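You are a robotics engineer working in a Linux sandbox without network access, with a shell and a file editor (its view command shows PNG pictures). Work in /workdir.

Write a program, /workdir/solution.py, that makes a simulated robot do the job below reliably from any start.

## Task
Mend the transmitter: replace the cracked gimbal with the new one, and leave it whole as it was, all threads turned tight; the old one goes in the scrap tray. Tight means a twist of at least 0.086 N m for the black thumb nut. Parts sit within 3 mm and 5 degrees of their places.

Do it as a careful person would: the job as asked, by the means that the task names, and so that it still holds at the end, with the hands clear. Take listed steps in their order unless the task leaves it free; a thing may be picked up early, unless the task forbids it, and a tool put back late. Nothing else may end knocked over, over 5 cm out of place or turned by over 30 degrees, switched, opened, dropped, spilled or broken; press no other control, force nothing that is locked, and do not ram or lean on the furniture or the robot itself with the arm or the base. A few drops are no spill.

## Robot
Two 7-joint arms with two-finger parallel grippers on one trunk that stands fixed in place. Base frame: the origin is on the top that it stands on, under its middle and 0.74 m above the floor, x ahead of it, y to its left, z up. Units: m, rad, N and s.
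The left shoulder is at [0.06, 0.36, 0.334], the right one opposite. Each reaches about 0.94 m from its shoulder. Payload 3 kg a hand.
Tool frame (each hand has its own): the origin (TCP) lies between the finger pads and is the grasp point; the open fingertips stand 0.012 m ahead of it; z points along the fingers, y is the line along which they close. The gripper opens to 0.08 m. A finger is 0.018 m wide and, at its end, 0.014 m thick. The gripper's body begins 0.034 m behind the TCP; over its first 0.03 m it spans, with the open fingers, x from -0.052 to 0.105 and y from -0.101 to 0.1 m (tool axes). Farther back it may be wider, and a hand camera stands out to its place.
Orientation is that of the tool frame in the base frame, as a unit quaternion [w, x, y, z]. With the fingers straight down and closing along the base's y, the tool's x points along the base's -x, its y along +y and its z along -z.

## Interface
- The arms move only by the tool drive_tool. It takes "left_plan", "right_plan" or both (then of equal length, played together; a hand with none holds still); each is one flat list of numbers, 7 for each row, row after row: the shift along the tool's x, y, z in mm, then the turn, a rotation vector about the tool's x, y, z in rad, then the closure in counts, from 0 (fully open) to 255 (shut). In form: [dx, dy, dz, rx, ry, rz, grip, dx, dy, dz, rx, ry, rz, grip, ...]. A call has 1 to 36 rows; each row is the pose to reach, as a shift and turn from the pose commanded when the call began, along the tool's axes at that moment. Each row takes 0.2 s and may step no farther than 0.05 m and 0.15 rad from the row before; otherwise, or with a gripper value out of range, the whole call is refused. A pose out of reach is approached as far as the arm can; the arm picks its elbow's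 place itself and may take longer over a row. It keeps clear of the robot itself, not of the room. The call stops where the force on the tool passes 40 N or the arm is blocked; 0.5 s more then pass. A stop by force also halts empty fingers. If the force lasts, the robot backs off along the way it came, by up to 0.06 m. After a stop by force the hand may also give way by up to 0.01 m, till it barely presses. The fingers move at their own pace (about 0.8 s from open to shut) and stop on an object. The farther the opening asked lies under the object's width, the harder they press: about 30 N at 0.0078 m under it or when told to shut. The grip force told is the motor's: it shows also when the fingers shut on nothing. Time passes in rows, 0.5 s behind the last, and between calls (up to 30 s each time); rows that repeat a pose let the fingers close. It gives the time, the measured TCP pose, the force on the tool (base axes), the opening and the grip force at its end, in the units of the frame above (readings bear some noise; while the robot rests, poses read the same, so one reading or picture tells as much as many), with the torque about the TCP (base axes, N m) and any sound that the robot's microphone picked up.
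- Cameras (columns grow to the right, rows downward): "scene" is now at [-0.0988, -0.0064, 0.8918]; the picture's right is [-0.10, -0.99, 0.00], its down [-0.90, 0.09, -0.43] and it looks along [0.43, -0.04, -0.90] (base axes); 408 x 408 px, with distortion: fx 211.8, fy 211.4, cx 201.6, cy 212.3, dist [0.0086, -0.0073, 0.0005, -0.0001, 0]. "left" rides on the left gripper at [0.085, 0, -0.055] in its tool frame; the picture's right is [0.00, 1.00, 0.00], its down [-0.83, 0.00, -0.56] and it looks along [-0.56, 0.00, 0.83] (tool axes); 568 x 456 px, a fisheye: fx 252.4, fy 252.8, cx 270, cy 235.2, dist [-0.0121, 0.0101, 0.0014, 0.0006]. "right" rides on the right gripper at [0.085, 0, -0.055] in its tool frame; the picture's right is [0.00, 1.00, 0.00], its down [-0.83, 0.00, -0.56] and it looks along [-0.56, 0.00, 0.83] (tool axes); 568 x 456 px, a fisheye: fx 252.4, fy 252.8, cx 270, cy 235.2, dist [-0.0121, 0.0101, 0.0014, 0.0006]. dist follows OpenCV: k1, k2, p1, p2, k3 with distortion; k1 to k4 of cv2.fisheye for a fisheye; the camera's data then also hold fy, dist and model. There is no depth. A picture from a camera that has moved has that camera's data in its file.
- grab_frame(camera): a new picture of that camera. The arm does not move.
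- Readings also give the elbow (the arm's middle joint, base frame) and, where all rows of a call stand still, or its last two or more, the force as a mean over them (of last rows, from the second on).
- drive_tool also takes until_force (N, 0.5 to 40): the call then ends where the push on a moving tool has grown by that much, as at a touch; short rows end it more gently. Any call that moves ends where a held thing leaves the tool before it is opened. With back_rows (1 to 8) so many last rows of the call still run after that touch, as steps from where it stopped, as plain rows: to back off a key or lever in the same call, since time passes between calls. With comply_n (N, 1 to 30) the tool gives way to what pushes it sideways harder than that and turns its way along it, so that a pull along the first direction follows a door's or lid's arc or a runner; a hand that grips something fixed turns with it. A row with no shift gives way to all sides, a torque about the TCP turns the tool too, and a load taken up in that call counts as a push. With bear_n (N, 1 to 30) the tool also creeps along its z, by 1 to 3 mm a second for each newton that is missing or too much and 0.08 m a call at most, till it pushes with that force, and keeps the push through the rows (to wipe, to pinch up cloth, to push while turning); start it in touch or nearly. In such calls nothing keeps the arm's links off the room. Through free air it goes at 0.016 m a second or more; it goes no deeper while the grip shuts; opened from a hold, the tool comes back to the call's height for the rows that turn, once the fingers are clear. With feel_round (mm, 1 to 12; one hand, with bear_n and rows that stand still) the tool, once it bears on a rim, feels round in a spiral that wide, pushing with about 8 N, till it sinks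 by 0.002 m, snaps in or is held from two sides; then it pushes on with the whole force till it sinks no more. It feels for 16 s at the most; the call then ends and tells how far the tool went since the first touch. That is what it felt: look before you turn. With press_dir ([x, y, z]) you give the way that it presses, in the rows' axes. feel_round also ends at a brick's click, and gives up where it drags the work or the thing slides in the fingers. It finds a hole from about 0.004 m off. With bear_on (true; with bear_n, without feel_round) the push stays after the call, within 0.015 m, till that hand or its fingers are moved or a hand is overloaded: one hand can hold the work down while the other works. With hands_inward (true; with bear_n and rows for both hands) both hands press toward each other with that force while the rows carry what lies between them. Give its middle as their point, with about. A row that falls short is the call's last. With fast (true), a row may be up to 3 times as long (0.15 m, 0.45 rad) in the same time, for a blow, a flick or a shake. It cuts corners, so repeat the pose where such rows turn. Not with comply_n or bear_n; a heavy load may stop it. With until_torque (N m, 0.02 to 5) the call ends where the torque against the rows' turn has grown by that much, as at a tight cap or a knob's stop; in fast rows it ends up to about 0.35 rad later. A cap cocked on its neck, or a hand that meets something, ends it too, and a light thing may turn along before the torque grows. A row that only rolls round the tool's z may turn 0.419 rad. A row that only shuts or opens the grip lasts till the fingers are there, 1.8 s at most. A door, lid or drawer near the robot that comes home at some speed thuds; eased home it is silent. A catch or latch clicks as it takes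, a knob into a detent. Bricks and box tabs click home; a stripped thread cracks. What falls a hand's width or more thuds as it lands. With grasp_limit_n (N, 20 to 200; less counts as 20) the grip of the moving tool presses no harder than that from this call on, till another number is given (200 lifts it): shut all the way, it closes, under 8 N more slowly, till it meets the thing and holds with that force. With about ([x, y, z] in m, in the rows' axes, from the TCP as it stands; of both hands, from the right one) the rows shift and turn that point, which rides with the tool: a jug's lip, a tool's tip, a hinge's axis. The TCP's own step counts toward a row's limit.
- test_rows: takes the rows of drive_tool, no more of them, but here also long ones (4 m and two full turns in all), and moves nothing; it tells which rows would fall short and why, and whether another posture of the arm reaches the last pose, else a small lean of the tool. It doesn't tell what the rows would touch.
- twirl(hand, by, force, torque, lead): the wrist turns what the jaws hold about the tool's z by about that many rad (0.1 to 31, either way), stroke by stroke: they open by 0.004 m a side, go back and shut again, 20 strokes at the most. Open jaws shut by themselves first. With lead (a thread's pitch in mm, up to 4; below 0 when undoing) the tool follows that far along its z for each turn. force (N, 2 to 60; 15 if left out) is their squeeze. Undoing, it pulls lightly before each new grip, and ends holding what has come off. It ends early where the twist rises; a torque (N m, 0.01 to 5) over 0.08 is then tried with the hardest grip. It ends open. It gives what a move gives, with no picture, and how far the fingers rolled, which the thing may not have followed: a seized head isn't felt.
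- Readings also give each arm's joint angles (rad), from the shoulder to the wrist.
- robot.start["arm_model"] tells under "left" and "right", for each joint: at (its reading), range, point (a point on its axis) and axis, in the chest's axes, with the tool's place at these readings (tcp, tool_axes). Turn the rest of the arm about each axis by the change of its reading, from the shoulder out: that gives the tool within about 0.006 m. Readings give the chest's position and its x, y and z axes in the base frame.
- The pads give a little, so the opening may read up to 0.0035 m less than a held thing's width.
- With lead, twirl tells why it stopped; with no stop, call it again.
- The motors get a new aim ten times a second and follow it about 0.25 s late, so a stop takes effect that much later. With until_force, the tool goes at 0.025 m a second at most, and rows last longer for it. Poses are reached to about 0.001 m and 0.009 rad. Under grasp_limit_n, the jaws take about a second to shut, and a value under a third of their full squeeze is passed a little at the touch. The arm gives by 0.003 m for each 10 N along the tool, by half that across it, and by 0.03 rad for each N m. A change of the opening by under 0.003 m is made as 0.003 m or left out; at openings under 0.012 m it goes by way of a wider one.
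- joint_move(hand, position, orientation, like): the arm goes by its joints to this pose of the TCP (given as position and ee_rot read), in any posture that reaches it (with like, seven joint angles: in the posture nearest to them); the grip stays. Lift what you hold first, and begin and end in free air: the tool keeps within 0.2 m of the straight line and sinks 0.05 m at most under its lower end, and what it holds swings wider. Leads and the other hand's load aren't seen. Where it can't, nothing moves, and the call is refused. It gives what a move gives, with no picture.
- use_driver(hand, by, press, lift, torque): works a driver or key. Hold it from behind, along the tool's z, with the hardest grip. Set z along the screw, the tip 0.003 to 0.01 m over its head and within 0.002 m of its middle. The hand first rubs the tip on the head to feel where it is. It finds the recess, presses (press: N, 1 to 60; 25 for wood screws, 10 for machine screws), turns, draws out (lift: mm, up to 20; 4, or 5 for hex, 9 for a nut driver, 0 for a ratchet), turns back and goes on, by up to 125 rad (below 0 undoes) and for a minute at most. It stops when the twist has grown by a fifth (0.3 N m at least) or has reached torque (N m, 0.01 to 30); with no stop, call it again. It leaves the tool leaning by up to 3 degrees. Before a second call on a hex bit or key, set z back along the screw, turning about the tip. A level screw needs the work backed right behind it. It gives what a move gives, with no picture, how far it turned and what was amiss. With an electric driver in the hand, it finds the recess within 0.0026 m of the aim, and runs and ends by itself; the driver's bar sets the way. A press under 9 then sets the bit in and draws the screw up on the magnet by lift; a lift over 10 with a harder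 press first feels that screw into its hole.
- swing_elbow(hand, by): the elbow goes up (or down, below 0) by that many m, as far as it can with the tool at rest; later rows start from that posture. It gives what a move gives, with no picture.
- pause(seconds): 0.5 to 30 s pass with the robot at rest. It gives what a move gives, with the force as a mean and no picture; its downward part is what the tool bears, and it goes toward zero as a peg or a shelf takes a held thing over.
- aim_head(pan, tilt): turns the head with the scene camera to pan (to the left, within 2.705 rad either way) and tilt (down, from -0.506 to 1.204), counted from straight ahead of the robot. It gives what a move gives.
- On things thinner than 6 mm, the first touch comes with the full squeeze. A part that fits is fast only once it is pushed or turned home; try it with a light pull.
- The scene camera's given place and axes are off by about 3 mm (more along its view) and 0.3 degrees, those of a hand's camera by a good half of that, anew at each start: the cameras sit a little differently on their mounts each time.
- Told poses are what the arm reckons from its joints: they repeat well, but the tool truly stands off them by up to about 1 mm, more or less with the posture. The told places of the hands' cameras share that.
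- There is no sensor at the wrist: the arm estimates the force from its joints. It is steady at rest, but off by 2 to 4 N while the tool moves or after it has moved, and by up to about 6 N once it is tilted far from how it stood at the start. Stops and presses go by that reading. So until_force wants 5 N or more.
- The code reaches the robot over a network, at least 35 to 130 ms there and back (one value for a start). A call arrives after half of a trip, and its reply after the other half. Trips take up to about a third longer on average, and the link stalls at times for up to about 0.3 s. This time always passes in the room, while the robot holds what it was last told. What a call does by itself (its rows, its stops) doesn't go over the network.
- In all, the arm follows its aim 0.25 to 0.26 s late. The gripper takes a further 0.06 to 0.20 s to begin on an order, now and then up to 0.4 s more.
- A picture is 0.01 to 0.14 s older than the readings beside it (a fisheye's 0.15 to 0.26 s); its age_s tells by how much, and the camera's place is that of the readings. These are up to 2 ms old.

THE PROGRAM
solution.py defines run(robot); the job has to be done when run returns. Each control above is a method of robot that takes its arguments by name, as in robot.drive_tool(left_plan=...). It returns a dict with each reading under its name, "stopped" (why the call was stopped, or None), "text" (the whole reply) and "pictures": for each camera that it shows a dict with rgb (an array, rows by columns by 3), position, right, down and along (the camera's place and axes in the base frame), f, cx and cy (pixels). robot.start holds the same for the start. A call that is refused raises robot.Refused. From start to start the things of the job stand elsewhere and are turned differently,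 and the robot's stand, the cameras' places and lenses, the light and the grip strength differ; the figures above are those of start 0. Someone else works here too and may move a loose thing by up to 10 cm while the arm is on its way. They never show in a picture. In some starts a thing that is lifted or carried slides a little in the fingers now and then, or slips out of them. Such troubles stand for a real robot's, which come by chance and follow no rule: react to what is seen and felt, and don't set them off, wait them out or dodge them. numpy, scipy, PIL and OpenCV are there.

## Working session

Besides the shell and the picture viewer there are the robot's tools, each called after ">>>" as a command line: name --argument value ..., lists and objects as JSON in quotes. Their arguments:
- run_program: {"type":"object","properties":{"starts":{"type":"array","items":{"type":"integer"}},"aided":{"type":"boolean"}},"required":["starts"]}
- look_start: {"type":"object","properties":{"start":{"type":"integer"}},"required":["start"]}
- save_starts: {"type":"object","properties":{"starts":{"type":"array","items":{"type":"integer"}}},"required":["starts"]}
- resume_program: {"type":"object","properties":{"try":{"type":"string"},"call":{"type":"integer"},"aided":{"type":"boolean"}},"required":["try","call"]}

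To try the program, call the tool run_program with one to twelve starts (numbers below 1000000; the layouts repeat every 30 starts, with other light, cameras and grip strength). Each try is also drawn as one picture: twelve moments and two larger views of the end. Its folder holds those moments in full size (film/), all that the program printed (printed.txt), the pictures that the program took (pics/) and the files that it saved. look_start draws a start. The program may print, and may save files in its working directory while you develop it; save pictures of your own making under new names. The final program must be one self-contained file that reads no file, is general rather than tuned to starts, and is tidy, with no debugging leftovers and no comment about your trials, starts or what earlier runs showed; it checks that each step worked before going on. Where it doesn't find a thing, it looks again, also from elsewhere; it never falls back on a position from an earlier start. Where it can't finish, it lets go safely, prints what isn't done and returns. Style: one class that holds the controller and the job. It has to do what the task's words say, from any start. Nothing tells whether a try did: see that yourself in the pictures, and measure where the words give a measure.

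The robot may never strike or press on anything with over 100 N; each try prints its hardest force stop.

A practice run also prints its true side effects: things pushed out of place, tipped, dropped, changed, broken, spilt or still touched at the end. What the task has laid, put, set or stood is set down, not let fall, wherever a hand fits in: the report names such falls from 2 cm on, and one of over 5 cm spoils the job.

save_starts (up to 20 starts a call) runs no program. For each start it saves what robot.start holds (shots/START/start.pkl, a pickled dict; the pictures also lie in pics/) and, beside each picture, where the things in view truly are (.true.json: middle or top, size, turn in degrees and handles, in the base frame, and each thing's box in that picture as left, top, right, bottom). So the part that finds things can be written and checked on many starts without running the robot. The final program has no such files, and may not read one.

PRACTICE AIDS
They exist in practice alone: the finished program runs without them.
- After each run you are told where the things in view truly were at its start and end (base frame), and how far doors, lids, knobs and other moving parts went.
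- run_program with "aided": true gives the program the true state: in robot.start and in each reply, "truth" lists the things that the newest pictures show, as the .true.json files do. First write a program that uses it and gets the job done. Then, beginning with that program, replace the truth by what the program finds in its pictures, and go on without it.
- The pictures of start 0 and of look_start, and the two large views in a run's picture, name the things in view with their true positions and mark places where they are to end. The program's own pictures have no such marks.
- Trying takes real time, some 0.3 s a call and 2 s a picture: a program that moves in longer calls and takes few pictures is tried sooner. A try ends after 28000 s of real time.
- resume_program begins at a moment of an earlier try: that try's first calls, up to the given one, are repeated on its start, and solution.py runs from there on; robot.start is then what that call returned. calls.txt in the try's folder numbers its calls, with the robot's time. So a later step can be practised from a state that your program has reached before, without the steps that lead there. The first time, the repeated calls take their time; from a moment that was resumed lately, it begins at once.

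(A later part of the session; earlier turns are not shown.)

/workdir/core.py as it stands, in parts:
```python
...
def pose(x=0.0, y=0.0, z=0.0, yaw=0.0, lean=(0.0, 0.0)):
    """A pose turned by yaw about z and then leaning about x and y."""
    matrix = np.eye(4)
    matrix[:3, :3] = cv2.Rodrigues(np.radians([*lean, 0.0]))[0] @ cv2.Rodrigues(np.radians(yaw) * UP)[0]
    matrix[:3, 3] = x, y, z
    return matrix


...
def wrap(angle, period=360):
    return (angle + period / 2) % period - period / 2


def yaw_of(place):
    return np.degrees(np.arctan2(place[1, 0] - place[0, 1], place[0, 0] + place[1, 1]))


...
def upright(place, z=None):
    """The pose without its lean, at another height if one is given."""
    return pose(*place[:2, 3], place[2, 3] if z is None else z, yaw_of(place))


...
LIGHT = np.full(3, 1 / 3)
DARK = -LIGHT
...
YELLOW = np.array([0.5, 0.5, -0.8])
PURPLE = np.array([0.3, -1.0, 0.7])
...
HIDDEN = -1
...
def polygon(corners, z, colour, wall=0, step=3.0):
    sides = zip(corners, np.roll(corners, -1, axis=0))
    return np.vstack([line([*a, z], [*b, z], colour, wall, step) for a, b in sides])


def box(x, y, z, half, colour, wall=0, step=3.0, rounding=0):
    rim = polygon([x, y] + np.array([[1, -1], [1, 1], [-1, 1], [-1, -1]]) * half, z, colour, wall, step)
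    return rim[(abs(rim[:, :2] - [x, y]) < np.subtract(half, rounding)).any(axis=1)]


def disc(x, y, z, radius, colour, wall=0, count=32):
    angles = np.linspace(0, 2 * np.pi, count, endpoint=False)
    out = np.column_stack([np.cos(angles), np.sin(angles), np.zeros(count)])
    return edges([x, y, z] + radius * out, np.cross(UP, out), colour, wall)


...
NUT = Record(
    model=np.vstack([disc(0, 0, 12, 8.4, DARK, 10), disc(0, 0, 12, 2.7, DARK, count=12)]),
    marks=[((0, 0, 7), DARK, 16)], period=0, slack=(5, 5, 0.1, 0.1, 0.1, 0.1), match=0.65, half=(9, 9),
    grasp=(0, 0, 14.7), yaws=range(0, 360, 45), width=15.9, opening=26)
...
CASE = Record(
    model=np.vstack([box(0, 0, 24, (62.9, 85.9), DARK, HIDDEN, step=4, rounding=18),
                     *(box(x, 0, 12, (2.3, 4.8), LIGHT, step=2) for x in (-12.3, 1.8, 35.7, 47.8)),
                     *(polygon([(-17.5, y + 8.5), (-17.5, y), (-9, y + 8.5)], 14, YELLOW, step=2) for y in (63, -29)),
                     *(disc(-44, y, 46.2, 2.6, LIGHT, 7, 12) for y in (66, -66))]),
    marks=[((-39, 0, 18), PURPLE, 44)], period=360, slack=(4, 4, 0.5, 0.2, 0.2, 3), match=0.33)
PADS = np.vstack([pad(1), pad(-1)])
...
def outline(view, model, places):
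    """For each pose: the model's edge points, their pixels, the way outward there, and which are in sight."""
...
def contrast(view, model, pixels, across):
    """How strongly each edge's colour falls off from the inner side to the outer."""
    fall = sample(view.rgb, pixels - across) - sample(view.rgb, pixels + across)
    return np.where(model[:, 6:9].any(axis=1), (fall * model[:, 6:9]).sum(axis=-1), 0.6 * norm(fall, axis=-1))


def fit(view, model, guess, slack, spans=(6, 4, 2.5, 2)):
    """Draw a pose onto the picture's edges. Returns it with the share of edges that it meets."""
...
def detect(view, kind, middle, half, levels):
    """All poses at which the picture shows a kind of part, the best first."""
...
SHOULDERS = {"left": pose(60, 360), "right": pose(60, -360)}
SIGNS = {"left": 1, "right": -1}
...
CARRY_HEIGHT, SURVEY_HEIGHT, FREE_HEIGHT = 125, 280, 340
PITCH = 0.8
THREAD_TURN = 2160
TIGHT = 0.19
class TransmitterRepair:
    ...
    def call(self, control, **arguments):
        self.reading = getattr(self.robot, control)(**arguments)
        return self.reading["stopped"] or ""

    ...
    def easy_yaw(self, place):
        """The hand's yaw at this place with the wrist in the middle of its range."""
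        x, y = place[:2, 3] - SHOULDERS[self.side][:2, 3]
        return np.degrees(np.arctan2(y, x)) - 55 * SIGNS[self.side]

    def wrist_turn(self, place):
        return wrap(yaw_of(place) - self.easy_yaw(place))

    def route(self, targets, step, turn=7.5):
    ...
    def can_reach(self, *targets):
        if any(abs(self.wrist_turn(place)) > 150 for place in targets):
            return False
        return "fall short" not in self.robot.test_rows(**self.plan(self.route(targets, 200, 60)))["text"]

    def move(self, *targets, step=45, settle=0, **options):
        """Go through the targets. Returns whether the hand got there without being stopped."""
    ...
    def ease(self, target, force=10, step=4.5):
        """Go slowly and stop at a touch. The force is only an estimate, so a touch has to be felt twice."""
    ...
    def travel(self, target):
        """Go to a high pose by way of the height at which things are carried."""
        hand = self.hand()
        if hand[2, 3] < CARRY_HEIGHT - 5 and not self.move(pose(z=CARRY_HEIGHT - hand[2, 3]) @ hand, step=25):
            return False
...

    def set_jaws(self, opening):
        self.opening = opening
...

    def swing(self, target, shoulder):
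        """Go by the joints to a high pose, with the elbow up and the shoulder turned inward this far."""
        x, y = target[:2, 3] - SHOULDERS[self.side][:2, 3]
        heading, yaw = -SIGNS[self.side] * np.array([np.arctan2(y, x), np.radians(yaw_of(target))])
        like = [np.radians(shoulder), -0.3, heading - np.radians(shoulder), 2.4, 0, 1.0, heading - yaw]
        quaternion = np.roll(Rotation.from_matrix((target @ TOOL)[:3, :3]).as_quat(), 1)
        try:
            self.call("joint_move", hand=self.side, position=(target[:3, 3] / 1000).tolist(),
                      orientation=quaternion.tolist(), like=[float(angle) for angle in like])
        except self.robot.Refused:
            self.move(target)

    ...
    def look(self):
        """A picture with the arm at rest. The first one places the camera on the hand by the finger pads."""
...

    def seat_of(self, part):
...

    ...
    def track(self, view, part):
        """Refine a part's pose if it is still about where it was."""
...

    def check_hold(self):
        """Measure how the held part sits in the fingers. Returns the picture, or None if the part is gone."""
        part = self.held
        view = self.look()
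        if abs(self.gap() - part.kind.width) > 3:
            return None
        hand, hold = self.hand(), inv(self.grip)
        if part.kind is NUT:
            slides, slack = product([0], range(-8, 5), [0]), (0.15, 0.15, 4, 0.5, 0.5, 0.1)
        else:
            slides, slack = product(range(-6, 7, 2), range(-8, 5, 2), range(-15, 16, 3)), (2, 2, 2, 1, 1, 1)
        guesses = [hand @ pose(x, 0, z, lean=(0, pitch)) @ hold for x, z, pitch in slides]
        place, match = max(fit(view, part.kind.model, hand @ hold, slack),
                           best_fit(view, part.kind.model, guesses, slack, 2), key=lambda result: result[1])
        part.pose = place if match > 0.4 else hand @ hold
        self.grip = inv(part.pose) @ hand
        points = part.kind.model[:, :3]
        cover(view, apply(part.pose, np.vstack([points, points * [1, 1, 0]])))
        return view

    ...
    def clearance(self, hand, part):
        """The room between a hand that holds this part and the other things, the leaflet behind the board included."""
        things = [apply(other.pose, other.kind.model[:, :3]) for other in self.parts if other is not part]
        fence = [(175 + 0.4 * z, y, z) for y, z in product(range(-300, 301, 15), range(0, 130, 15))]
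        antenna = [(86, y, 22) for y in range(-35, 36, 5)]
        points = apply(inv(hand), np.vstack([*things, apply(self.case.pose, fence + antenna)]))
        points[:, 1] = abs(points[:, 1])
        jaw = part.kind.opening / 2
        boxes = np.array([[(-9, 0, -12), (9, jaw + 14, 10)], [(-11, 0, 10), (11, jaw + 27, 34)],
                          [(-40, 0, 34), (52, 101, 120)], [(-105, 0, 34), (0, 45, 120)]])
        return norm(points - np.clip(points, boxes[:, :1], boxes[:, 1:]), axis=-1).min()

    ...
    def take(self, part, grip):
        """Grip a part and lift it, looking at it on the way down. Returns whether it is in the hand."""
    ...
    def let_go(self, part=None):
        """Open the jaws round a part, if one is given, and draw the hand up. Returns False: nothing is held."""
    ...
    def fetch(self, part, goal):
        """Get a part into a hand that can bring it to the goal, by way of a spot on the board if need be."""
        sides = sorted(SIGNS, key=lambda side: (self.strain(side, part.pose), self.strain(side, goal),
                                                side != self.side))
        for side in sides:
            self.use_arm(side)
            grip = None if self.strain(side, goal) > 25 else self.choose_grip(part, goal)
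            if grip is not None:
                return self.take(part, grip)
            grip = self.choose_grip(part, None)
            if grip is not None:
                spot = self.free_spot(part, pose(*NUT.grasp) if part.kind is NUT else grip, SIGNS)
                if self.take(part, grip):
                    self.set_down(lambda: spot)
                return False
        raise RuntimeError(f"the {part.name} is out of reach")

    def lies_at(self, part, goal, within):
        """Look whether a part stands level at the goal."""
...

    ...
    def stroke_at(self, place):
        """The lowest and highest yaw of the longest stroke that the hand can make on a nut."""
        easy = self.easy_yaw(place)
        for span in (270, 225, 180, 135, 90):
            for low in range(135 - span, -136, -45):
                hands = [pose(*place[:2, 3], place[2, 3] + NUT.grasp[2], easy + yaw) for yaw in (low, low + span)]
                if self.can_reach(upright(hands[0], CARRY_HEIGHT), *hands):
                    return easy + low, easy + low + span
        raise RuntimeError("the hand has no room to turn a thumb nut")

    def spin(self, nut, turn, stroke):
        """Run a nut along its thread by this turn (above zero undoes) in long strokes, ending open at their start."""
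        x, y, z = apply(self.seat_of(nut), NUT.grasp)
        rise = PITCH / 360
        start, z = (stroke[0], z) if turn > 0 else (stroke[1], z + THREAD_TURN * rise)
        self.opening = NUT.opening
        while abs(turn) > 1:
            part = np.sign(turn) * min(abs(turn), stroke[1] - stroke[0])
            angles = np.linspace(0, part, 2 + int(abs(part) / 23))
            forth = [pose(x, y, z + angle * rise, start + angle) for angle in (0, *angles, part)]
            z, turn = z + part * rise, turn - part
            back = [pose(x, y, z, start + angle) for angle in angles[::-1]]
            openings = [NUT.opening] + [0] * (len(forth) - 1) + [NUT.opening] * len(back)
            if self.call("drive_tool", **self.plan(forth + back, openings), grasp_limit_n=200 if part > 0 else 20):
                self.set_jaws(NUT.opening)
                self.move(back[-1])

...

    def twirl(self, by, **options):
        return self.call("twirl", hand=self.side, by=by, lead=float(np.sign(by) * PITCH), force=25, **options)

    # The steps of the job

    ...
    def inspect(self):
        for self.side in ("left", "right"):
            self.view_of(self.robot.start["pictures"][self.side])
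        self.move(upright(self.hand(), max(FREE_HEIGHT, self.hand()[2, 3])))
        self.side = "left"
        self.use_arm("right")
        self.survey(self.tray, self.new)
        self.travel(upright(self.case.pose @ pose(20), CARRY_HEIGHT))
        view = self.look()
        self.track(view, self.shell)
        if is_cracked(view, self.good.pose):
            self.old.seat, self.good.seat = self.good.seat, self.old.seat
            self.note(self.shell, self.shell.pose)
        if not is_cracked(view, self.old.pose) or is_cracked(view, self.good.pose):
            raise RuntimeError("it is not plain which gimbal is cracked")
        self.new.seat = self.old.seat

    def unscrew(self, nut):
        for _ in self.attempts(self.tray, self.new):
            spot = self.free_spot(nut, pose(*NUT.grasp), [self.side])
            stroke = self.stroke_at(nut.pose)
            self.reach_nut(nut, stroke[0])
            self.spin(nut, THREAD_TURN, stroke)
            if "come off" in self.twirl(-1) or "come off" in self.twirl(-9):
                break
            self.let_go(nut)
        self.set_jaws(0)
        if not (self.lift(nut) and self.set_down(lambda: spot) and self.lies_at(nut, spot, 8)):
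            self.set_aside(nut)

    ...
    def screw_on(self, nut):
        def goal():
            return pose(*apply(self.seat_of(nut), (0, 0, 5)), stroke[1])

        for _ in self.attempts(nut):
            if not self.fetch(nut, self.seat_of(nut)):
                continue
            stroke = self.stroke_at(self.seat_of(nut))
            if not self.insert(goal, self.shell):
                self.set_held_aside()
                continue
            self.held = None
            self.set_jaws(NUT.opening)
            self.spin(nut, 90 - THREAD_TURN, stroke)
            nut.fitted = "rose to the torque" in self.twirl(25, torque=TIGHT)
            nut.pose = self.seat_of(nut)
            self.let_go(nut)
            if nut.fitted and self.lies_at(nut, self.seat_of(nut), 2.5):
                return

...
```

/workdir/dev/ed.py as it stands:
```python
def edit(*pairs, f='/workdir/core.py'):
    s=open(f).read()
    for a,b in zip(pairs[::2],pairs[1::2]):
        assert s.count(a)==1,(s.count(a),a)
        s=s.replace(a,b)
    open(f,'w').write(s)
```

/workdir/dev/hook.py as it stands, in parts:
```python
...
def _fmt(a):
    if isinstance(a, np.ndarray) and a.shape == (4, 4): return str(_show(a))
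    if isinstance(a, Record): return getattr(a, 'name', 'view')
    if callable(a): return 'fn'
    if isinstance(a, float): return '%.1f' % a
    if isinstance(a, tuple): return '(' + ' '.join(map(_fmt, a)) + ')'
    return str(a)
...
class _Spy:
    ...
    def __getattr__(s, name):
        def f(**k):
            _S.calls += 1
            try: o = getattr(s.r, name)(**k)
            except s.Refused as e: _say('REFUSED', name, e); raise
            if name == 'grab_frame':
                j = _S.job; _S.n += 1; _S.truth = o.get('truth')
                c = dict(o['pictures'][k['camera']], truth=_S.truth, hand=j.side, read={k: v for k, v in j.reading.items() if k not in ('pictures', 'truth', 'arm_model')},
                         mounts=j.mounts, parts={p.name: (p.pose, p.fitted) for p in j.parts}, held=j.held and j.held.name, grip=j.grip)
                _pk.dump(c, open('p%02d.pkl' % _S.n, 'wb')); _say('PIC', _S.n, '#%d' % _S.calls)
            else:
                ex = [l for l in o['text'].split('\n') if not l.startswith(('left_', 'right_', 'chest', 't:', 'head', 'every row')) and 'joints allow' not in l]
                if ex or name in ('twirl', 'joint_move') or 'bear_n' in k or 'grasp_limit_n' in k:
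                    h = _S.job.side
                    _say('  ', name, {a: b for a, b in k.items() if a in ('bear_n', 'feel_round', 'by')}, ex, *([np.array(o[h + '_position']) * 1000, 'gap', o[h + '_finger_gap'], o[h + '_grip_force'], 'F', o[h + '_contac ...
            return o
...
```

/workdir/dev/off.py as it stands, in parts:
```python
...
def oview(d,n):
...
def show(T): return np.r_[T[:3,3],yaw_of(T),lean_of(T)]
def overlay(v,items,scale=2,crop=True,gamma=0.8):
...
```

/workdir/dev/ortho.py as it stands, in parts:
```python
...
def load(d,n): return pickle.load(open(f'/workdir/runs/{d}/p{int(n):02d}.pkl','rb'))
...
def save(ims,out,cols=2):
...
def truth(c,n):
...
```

```bash
cd /workdir && awk '$1>493' runs/014_start7/log.txt | sed 's/  */ /g; s/\[ /[/g' | grep -v "PIC\|locate" | head -24 | cut -c1-260; grep -h "twirl {'by': 25" runs/01[34]_start*/log.txt | sed 's/  */ /g; s/stopped: the twist at the wrist rose to the torque asked for//; s/stops so far[^N]*N//' | cut -c1-200; python - <<'E'
import pickle,numpy as np
st=pickle.load(open('/workdir/shots/0/start.pkl','rb'))
m=st['arm_model']['right']
print(m if not isinstance(m,dict) else {k:(v if k!='joints' else None) for k,v in m.items()})
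for j in m.get('joints',[]): print(j)
E
```

```text
 494.7 move True [430. 540. 370. 0. 0. 0.] off [-3. 0.3 0.1 0.3 -0.2 -0.1] F [-0.5, -1.5, 1.0] gap 79.8 q [0.2 -0.6 -0.6 2.4 -0.3 1.2 -0.2] #324
 494.7 > swing [430. 540. 370. 0. 0. 0.] 35
 494.7 joint_move {} [] [429.8 540.6 370.1] gap 0.0798 0.1 F [0.6, -1.8, 0.4] q [0.3 -0.6 -0.7 2.4 -0.4 1.2 -0.2] #325
 495.5 < swing None
 495.5 > swing [400. -250. 370. 0. 0. 0.] 25
 495.5 joint_move {} [] [399.7 -249.8 369.1] gap 0.0796 0.1 F [3.1, -1.3, -3.0] q [0.4 -0.6 -0. 2.6 -0. 1.2 0.3] #326
 497.3 < swing None
 497.3 > survey lower shell
 499.4 move True [283.3 -23. 280. 0. 0. 0. ] off [1. 0.7 2.2 -0.2 0.3 -0. ] F [1.5, 1.2, -1.6] gap 79.6 q [0.6 -0.4 0.4 2.6 0.2 0.9 0.8] #327
 500.5 track lower shell False q 0.27 [283.4 22. 10.4 -90.2 0. 0. ] ERR [0.4 28. -0.1] yaw -90.2 tilt 0
 500.5 < survey None
 500.5 < use_arm None
 500.5 > choose_grip face shell [283.4 22. 34.4 -90.2 0. 0. ]
 500.5 cannot reach [283.5 30. 125. -90.2 0. 0. ]
 500.5 test_rows {} ["right hand would fall short: row 4, 5, 6, 7 (row 4: the arm would meet the robot's body; short by 0.019 m and 1.606 rad; another posture of the arm reaches the last pose)"]
 500.5 cannot reach [283.5 30. 125. 89.8 0. 0. ]
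 500.5 < choose_grip None
 500.5 > choose_grip face shell None
 500.5 < choose_grip [-8. 0. 32.5 0. 0. 0. ]
 500.5 > free_spot face shell [-8. 0. 32.5 0. 0. 0. ] {'left': 1, 'right': -1}
 501.8 move True [284.6 -22.4 340. -0.2 0. 0. ] off [-0.2 0.1 0.9 -0.1 0. -0.3] F [2.6, 0.1, -3.9] gap 79.6 q [0.6 -0.5 0.4 2.5 0.2 1.1 0.8] #332
 505.0 move True [430. -540. 370. 0. 0. 0.] off [0.6 0.5 -2. 0.1 0.1 0.2] F [2.0, 0.8, -2.3] gap 79.6 q [0.1 -0.5 -0.5 2.4 -0.3 1.2 -0.2] #333
 505.0 > swing [430. -540. 370. 0. 0. 0.] 35
 505.0 joint_move {} [] [429.8 -540. 369.8] gap 0.0796 0.1 F [2.5, 1.4, -3.0] q [0.3 -0.6 -0.6 2.4 -0.4 1.2 -0.1] #334
 610.6 twirl {'by': 25} ['fingers rolled: 1.745', 'strokes: 3', ''] [175.2 -36.5 66.8] gap 0.0256 0.0 F [0.4, -0.1, 0.6] q [ 1. 0.1 0.2 2.9 -0.1 0.2 -0.5] #359
 754.2 twirl {'by': 25} ['fingers rolled: 2.182', 'strokes: 3', ''] [175.2 95.9 66.2] gap 0.0256 0.0 F [0.3, 0.3, -0.2] q [ 0.5 0.4 0.7 2.4 -0.7 0.4 0. ] #429
 585.1 twirl {'by': 25} ['fingers rolled: 1.78', 'strokes: 3', ''] [226.7 64.7 66.5] gap 0.0258 0.0 F [-0.4, -0.1, 1.7] q [ 0.8 0.3 0.3 2.5 -0.3 0.3 -0.3] #349
 710.5 twirl {'by': 25} ['fingers rolled: 2.199', 'strokes: 3', ''] [226.3 197.7 66.6] gap 0.0258 0.1 F [0.9, 0.6, 0.9] q [ 0.7 0.6 0.6 2.1 -0.6 0.6 -0.2] #401
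 628.6 twirl {'by': 25} ['fingers rolled: 1.745', 'strokes: 3', ''] [224.6 -87.1 66.8] gap 0.0258 0.0 F [-0.5, -1.8, 0.0] q [ 0.6 0.1 0.4 3. -0.2 0.1 -0.5] #393
 751.4 twirl {'by': 25} ['fingers rolled: 1.798', 'strokes: 3', ''] [224.7 45.2 67. ] gap 0.0258 0.1 F [-0.7, -1.6, 0.2] q [ 0.2 0.4 0.8 2.5 -0.8 0.4 0.1] #445
 659.2 twirl {'by': 25} ['fingers rolled: 2.199', 'strokes: 3', ''] [226.7 114.4 67.2] gap 0.0255 0.0 F [-0.9, 1.1, -1.4] q [ 0.7 0.4 0.5 2.4 -0.5 0.4 -0.1] #406
 809.9 twirl {'by': 25} ['fingers rolled: 2.653', 'strokes: 4', ''] [225.6 245.8 65.1] gap 0.0255 0.1 F [-1.5, 1.0, 0.1] q [ 0.6 0.8 0.7 1.9 -0.7 0.8 -0.7] #477
 656.7 twirl {'by': 25} ['', 'fingers rolled: 2.234', 'strokes: 3', ''] [227.1 14.7 66.8] gap 0.0258 0.0 F [-0.1, 0.8, 0.5] q [ 1. 0.2 0.1 2.7 -0.1 0.3 -0.3] #401
 783.3 twirl {'by': 25} ['', 'fingers rolled: 2.182', 'strokes: 3', ''] [227.1 146.8 67.2] gap 0.0258 0.1 F [0.9, 1.6, 0.4] q [ 1. 0.4 0.2 2.3 -0.2 0.4 -0.2] #454
{'at': [0.10018, 0.14277, 0.04451, 2.07136, -0.0082, 0.92782, 0.1487], 'range': [[-2.86234, 2.86234], [-1.72788, 1.72788], [-2.86234, 2.86234], [0.10472, 3.03687], [-2.86234, 2.86234], [-0.57596, 3.12414], [-3.64774, 2.07694]], 'point': [[0.06, -0.36, 0.0], [0.06, -0.36, 0.0], [0.1047, -0.3555, 0.3128], [0.1855, -0.3437, 0.3011], [0.5384, -0.2914, 0.1368], [0.5384, -0.2914, 0.1368], [0.6255, -0.2783, 0.0298]], 'axis': [[0.0, 0.0, 1.0], [-0.1, 0.995, 0.0], [0.1416, 0.0142, 0.9898], [-0.1437, 0.9896, 0.0063], [0.7914, 0.1188, -0.5997], [-0.1486, 0.9889, -0.0002], [-0.0001, -0.0002, -1.0]], 'slides': [False, False, False, False, False, False, False], 'tcp': [0.6254, -0.2783, -0.0702], 'tool_axes': [[-1.0, -0.0004, 0.0001], [-0.0004, 1.0, -0.0002], [-0.0001, -0.0002, -1.0]]}
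```

```bash
cd /workdir/dev && grep PIC ../runs/014_start7/log.txt | awk '$1>499' ; cat > t12.py <<'E'
from off import *
ims=[]
for d,n in (('014_start7',56),('013_start0',28),('013_start0',40),('013_start0',47)):
    v=oview(d,n); j=v.j
    T,q=fit(v,CASE.model,j.case.pose,CASE.slack); print(show(T),q,v.c['held'])
    im=overlay(v,[(CASE.model,T)],scale=4); s=620/im.shape[1]; ims.append(cv2.resize(im,None,fx=s,fy=s,interpolation=cv2.INTER_AREA))
save(ims,'/tmp/a.png')
E
python t12.py
```

```text
 500.5          PIC 56 #329
[278.7  24.5  10.5 -89.8   0.   -0. ] 0.2749416612761786 None
[218.7  29.9  10.1   0.5   0.    0. ] 0.7362857061222821 None
[219.2  30.2   9.9   0.5   0.    0. ] 0.7306035619633852 None
[219.4  30.2   9.9   0.5   0.    0.1] 0.6537511726661965 None
```

View /tmp/a.png

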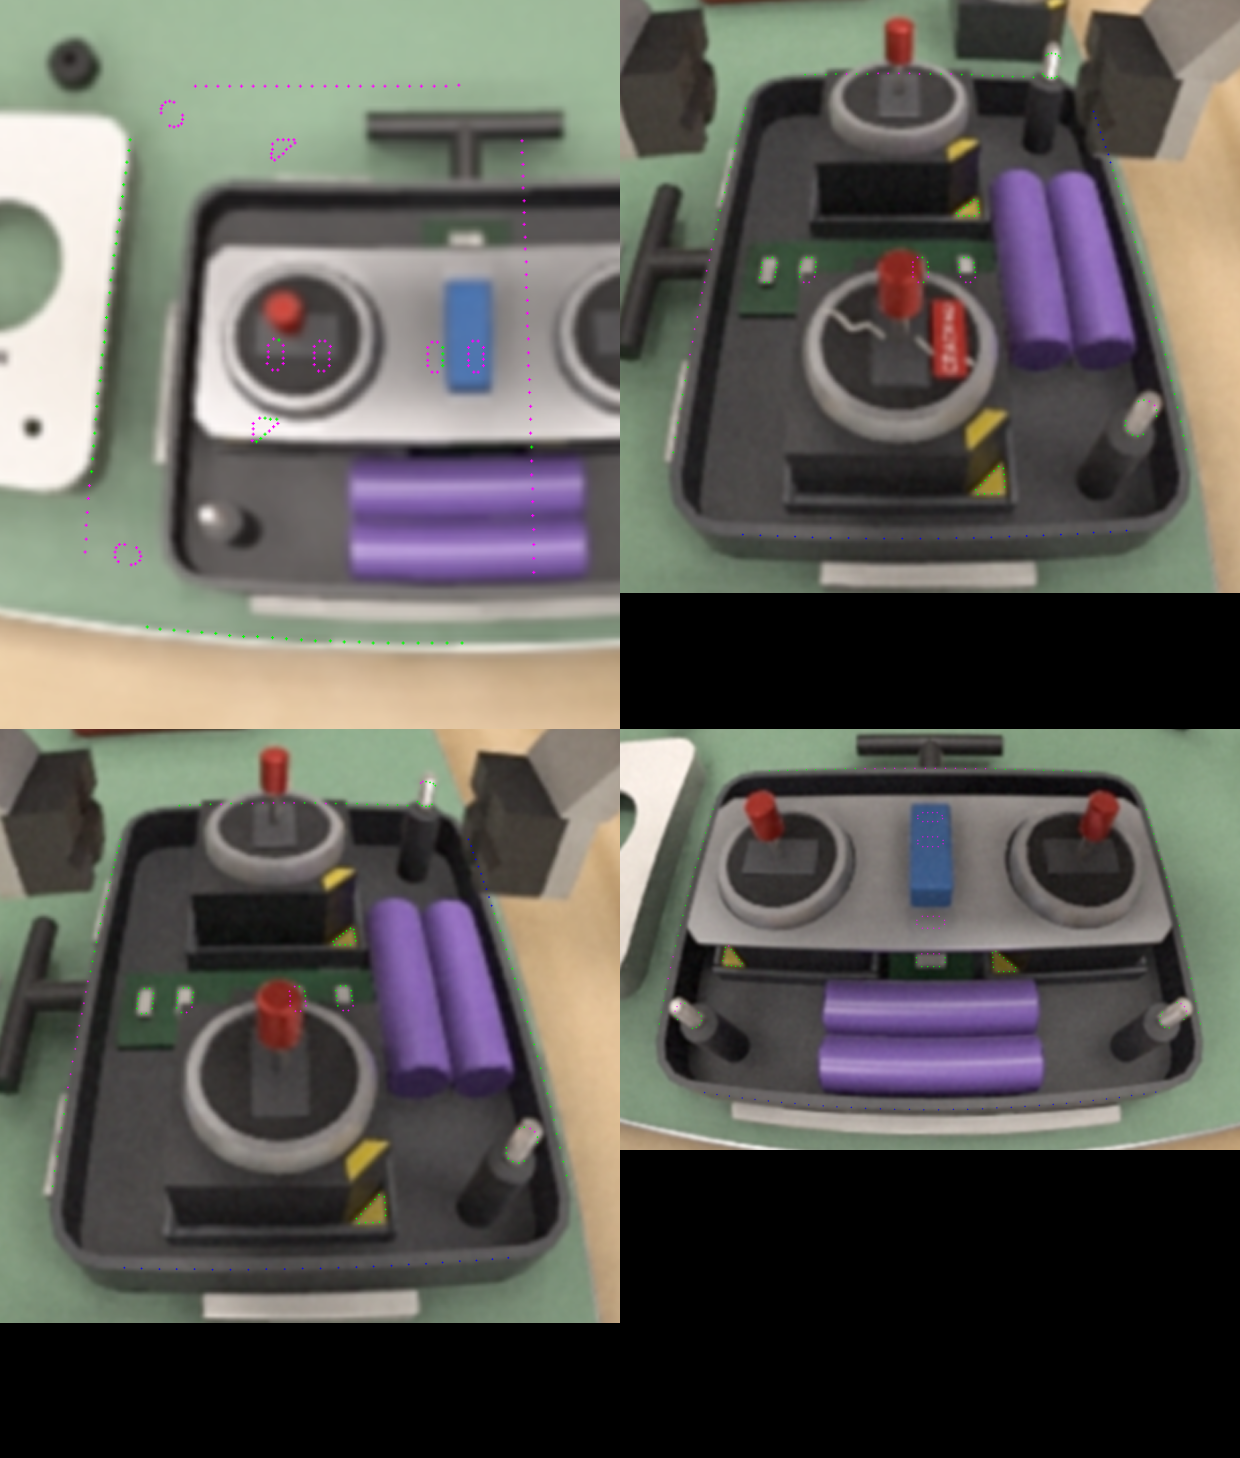

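```bash
cd /workdir/dev && cat > t13.py <<'E'
from off import *
import re,os
from scipy.optimize import minimize
# collect open-case pictures
V=[]
for d in ('013_start0','013_start3','013_start5','014_start7','014_start8','014_start28'):
    n=None
    for l in open(f'../runs/{d}/log.txt'):
        m=re.search(r'PIC (\d+)',l)
        if m: n=int(m.group(1))
        if 'track lower shell' in l:
            v=oview(d,n)
            if v.c['held']: continue
            t=truth(v.c,'transmitter lower shell')
            if t is None: continue
            T0=pose(*(np.array(t['centre'])*1000-(14,0,25.5)),t['yaw']+90); T0[2,3]=10
            T,q=fit(v,CASE.model,T0,CASE.slack); v.T=T; v.q=q; v.high=v.eye[2,3]>300; v.cl=v.j.clamp.fitted; v.name=(d,n); v.c=None; V.append(v)
print(len(V))
def score(model,V):
    s=[]
    for v in V:
        _,px,o,seen=[a[0] for a in outline(v,model,v.T[None])]
        s.append((contrast(v,model,px[None],o)[0]*seen).sum()/max(seen.sum(),1))
    return np.mean(s)
def tune(f,x0):
    x=np.array(x0,float)
    for st in (1.5,0.7,0.3):
        for it in range(3):
            for i in range(len(x)):
                c=[x+np.eye(len(x))[i]*st*k for k in (-1,0,1)]; x=c[int(np.argmax([score(f(*y),V) for y in c]))]
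    print(x,score(f(*x),V))
tune(lambda x,z,a,b:box(x,0,z,(a,b),DARK),(86,14,5,35))
tune(lambda x,z,a,b:box(x,0,z,(a,b),PURPLE),(-39,16,18.5,32.5))
pickle.dump([(v.name,v.T) for v in V],open('/tmp/case.pkl','wb'))
E
python t13.py
```

```text
55
[86.  15.1  5.4 32.4] 31.449007742814345
[-40.1  20.3  17.3  32.8] 23.243560881804335
```

```bash
cd /workdir/dev && cat > t14.py <<'E'
from off import *
L=pickle.load(open('/tmp/case.pkl','rb'))
V=[]
for (d,n),T in L:
    v=oview(d,n); t=truth(v.c,'transmitter lower shell'); v.T0=pose(*(np.array(t['centre'])*1000-(14,0,25.5)),t['yaw']+90); v.T=T; v.cl=v.j.clamp.fitted; v.c=None; V.append(v)
old=CASE.model
base=[box(0, 0, 24, (62.9, 85.9), DARK, HIDDEN, step=4, rounding=18),
 *(polygon([(-17.5, y + 8.5), (-17.5, y), (-9, y + 8.5)], 14, YELLOW, step=2) for y in (63, -29)),
 *(disc(-44, y, 46.2, 2.6, LIGHT, 7, 12) for y in (66, -66))]
new=np.vstack(base+[box(x, 0, 12, (2.3, 4.8), LIGHT, step=2) for x in (-12.3, 47.8)]+[box(86,0,15,(5,32.4),DARK),box(-40,0,19,(17.5,32.7),PURPLE,step=4)])
for name,m in (('old',old),('new',new)):
    for high in (0,1):
        for cl in (False,True):
            R=[]
            for v in V:
                if (v.eye[2,3]>300)==high and v.cl==cl:
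                    T,q=fit(v,m,v.T,CASE.slack); R.append([q,*(show(T)-show(v.T0))[[0,1,3]],*(show(T)-show(v.T))[[0,1,3]]])
            R=np.array(R); print(name,high,cl,len(R),'qmin %.2f'%R[:,0].min(),np.round(R.mean(0),2).tolist(),np.round(R.std(0),2).tolist())
CASE.model=new; CASE.match=0.1
for v in [v for v in V if v.eye[2,3]>300][::4]:
    print([(show(T)[[0,1,3]].round().tolist(),round(fit(v,new,T,CASE.slack)[1],2)) for T in detect(v,CASE,np.array([280,60]),(175,360),np.array([10]))])
E
python t14.py
```

```text
old 0 False 12 qmin 0.51 [0.64, -0.02, 0.21, -0.21, -0.02, 0.02, 0.0] [0.1, 0.47, 0.66, 0.21, 0.03, 0.02, 0.02]Traceback (most recent call last):
  File "/workdir/dev/t14.py", line 18, in <module>
    R=np.array(R); print(name,high,cl,len(R),'qmin %.2f'%R[:,0].min(),np.round(R.mean(0),2).tolist(),np.round(R.std(0),2).tolist())
                                                         ~^^^^^
IndexError: too many indices for array: array is 1-dimensional, but 2 were indexed
```

```bash
cd /workdir/dev && sed -i 's/R=np.array(R); print/R=np.array(R); len(R) and print/' t14.py && python t14.py
```

```text
old 0 False 12 qmin 0.51 [0.64, -0.02, 0.21, -0.21, -0.02, 0.02, 0.0] [0.1, 0.47, 0.66, 0.21, 0.03, 0.02, 0.02]
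old 1 False 26 qmin 0.41 [0.6, 0.41, -0.27, -0.08, 0.0, -0.01, 0.0] [0.06, 0.54, 0.59, 0.33, 0.01, 0.03, 0.03]
old 1 True 17 qmin 0.28 [0.38, -0.03, -0.41, -0.12, -0.0, -0.07, -0.01] [0.06, 0.74, 0.66, 0.4, 0.03, 0.25, 0.04]
new 0 False 12 qmin 0.50 [0.64, -0.07, 0.23, -0.19, -0.07, 0.04, 0.03] [0.07, 0.47, 0.65, 0.23, 0.18, 0.08, 0.09]
new 1 False 26 qmin 0.61 [0.69, 0.39, -0.32, -0.11, -0.01, -0.05, -0.02] [0.04, 0.59, 0.61, 0.29, 0.22, 0.12, 0.15]
new 1 True 17 qmin 0.53 [0.61, 0.01, -0.27, -0.07, 0.03, 0.07, 0.04] [0.03, 0.64, 0.53, 0.33, 0.52, 0.41, 0.29]
[([220.0, 28.0, 1.0], np.float64(0.59)), ([226.0, 262.0, 98.0], np.float64(0.12))]
[([220.0, 30.0, 0.0], np.float64(0.73)), ([241.0, 398.0, 147.0], np.float64(0.24)), ([243.0, 10.0, 90.0], np.float64(0.21)), ([318.0, 52.0, -132.0], np.float64(0.12))]
[([271.0, 130.0, -0.0], np.float64(0.72)), ([362.0, 184.0, 180.0], np.float64(0.27)), ([149.0, -64.0, 154.0], np.float64(0.15)), ([338.0, -59.0, 90.0], np.float64(0.12))]
[([271.0, 129.0, -0.0], np.float64(0.63)), ([428.0, -7.0, 1.0], np.float64(0.24))]
[([270.0, -21.0, -0.0], np.float64(0.67)), ([428.0, 18.0, -25.0], np.float64(0.27)), ([291.0, 345.0, 152.0], np.float64(0.23))]
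[([269.0, -21.0, 0.0], np.float64(0.61)), ([288.0, 344.0, 152.0], np.float64(0.23))]
[([270.0, -20.0, -0.0], np.float64(0.66)), ([291.0, 349.0, 152.0], np.float64(0.24)), ([360.0, 11.0, -169.0], np.float64(0.14)), ([213.0, -210.0, -4.0], np.float64(0.1))]
[([269.0, -20.0, -0.0], np.float64(0.53)), ([343.0, 284.0, -59.0], np.float64(0.18)), ([276.0, 17.0, -100.0], np.float64(0.1))]
[([269.0, 81.0, 0.0], np.float64(0.68)), ([251.0, -181.0, 13.0], np.float64(0.12)), ([368.0, -92.0, -112.0], np.float64(0.1)), ([359.0, 194.0, 159.0], np.float64(0.11))]
[([269.0, 81.0, 0.0], np.float64(0.61)), ([383.0, -82.0, -90.0], np.float64(0.14))]
[([271.0, 179.0, 1.0], np.float64(0.71)), ([361.0, 235.0, -180.0], np.float64(0.19)), ([380.0, 5.0, -103.0], np.float64(0.15))]
```

```bash
cd /workdir/dev && python - <<'E'
from ed import edit
edit('''                     *(box(x, 0, 12, (2.3, 4.8), LIGHT, step=2) for x in (-12.3, 1.8, 35.7, 47.8)),
''','''                     box(86, 0, 15, (5, 32.4), DARK), box(-40, 0, 19, (17.5, 32.7), PURPLE, step=4),
                     *(box(x, 0, 12, (2.3, 4.8), LIGHT, step=2) for x in (-12.3, 47.8)),
''','match=0.33','match=0.4',
'''        return wrap(yaw_of(place) - self.easy_yaw(place))
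''','''        """How far the wrist is turned from there. About half a turn counts toward the side it is on now."""
        bias = 0.15 * SIGNS[self.side] * (np.degrees(self.reading[self.side + "_joint angles"][6]) + 40)
        return bias + wrap(yaw_of(place) - self.easy_yaw(place) - bias)
''',
'''        x, y = target[:2, 3] - SHOULDERS[self.side][:2, 3]
        heading,''','''        if self.hand()[2, 3] < SURVEY_HEIGHT - 10 and not self.move(upright(self.hand(), SURVEY_HEIGHT)):
            return
        x, y = target[:2, 3] - SHOULDERS[self.side][:2, 3]
        heading,''',
'''        for span in (270, 225, 180, 135, 90):
            for low in range(135 - span, -136, -45):
                hands = [pose(*place[:2, 3], place[2, 3] + NUT.grasp[2], easy + yaw) for yaw in (low, low + span)]
                if self.can_reach(upright(hands[0], CARRY_HEIGHT), *hands):
                    return easy + low, easy + low + span
''','''        for span, inset in product((180, 135, 90), (0, 25, 50)):
            ends = sorted(easy + SIGNS[self.side] * (135 - inset - turn) for turn in (0, span))
            hands = [pose(*place[:2, 3], place[2, 3] + NUT.grasp[2], yaw) for yaw in ends]
            if self.can_reach(upright(hands[0], CARRY_HEIGHT), *hands):
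                return ends
''',
'''        self.opening = NUT.opening
        while abs(turn) > 1:''','''        self.opening = NUT.opening
        self.move(pose(x, y, z, start))
        while abs(turn) > 1:''',
'''            self.spin(nut, THREAD_TURN, stroke)
            if "come off" in self.twirl(-1) or "come off" in self.twirl(-9):
                break
            self.let_go(nut)
        self.set_jaws(0)
''','''            self.spin(nut, THREAD_TURN + 180, stroke)
            self.set_jaws(0)
            hand, seat = self.hand(), self.seat_of(self.shell)
            if self.ease(pose(z=14) @ hand) and self.lies_at(self.shell, seat, 5):
                break
            self.ease(hand)
            self.let_go(nut)
''',
'''    def twirl(self, by, **options):
        return self.call("twirl", hand=self.side, by=by, lead=float(np.sign(by) * PITCH), force=25, **options)

''','',
'''            nut.fitted = "rose to the torque" in self.twirl(25, torque=TIGHT)
''','''            stop = self.call("twirl", hand=self.side, by=25, lead=PITCH, force=25, torque=TIGHT)
            nut.fitted = "rose to the torque" in stop
''',
'''(0, 0, 5)), stroke[1])''','''(0, 0, 5)), np.clip(0, *stroke))''',
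'''            if grip is not None:
                return self.take(part, grip)
''','''            if grip is not None:
                if part is self.shell and not part.fitted:
                    self.look_closely(self.case)
                return self.take(part, grip)
''',
'''    def check_hold(self):''','''    def look_closely(self, part):
        self.travel(upright(part.pose @ pose(20), CARRY_HEIGHT))
        view = self.look()
        self.track(view, part)
        return view

    def check_hold(self):''',
'''        self.travel(upright(self.case.pose @ pose(20), CARRY_HEIGHT))
        view = self.look()
        self.track(view, self.shell)
''','''        view = self.look_closely(self.shell)
''',
'''        antenna = [(86, y, 22) for y in range(-35, 36, 5)]
''','', 'fence + antenna','fence')
E
cd ..; sed -i "s/if isinstance(a, tuple)/if isinstance(a, (tuple, list))/; s/'head', 'every row'/'head', 'every row', 'stops so far'/" dev/hook.py; cat core.py dev/hook.py > solution.py; python -c "import solution"
```

```text
(no output)
```

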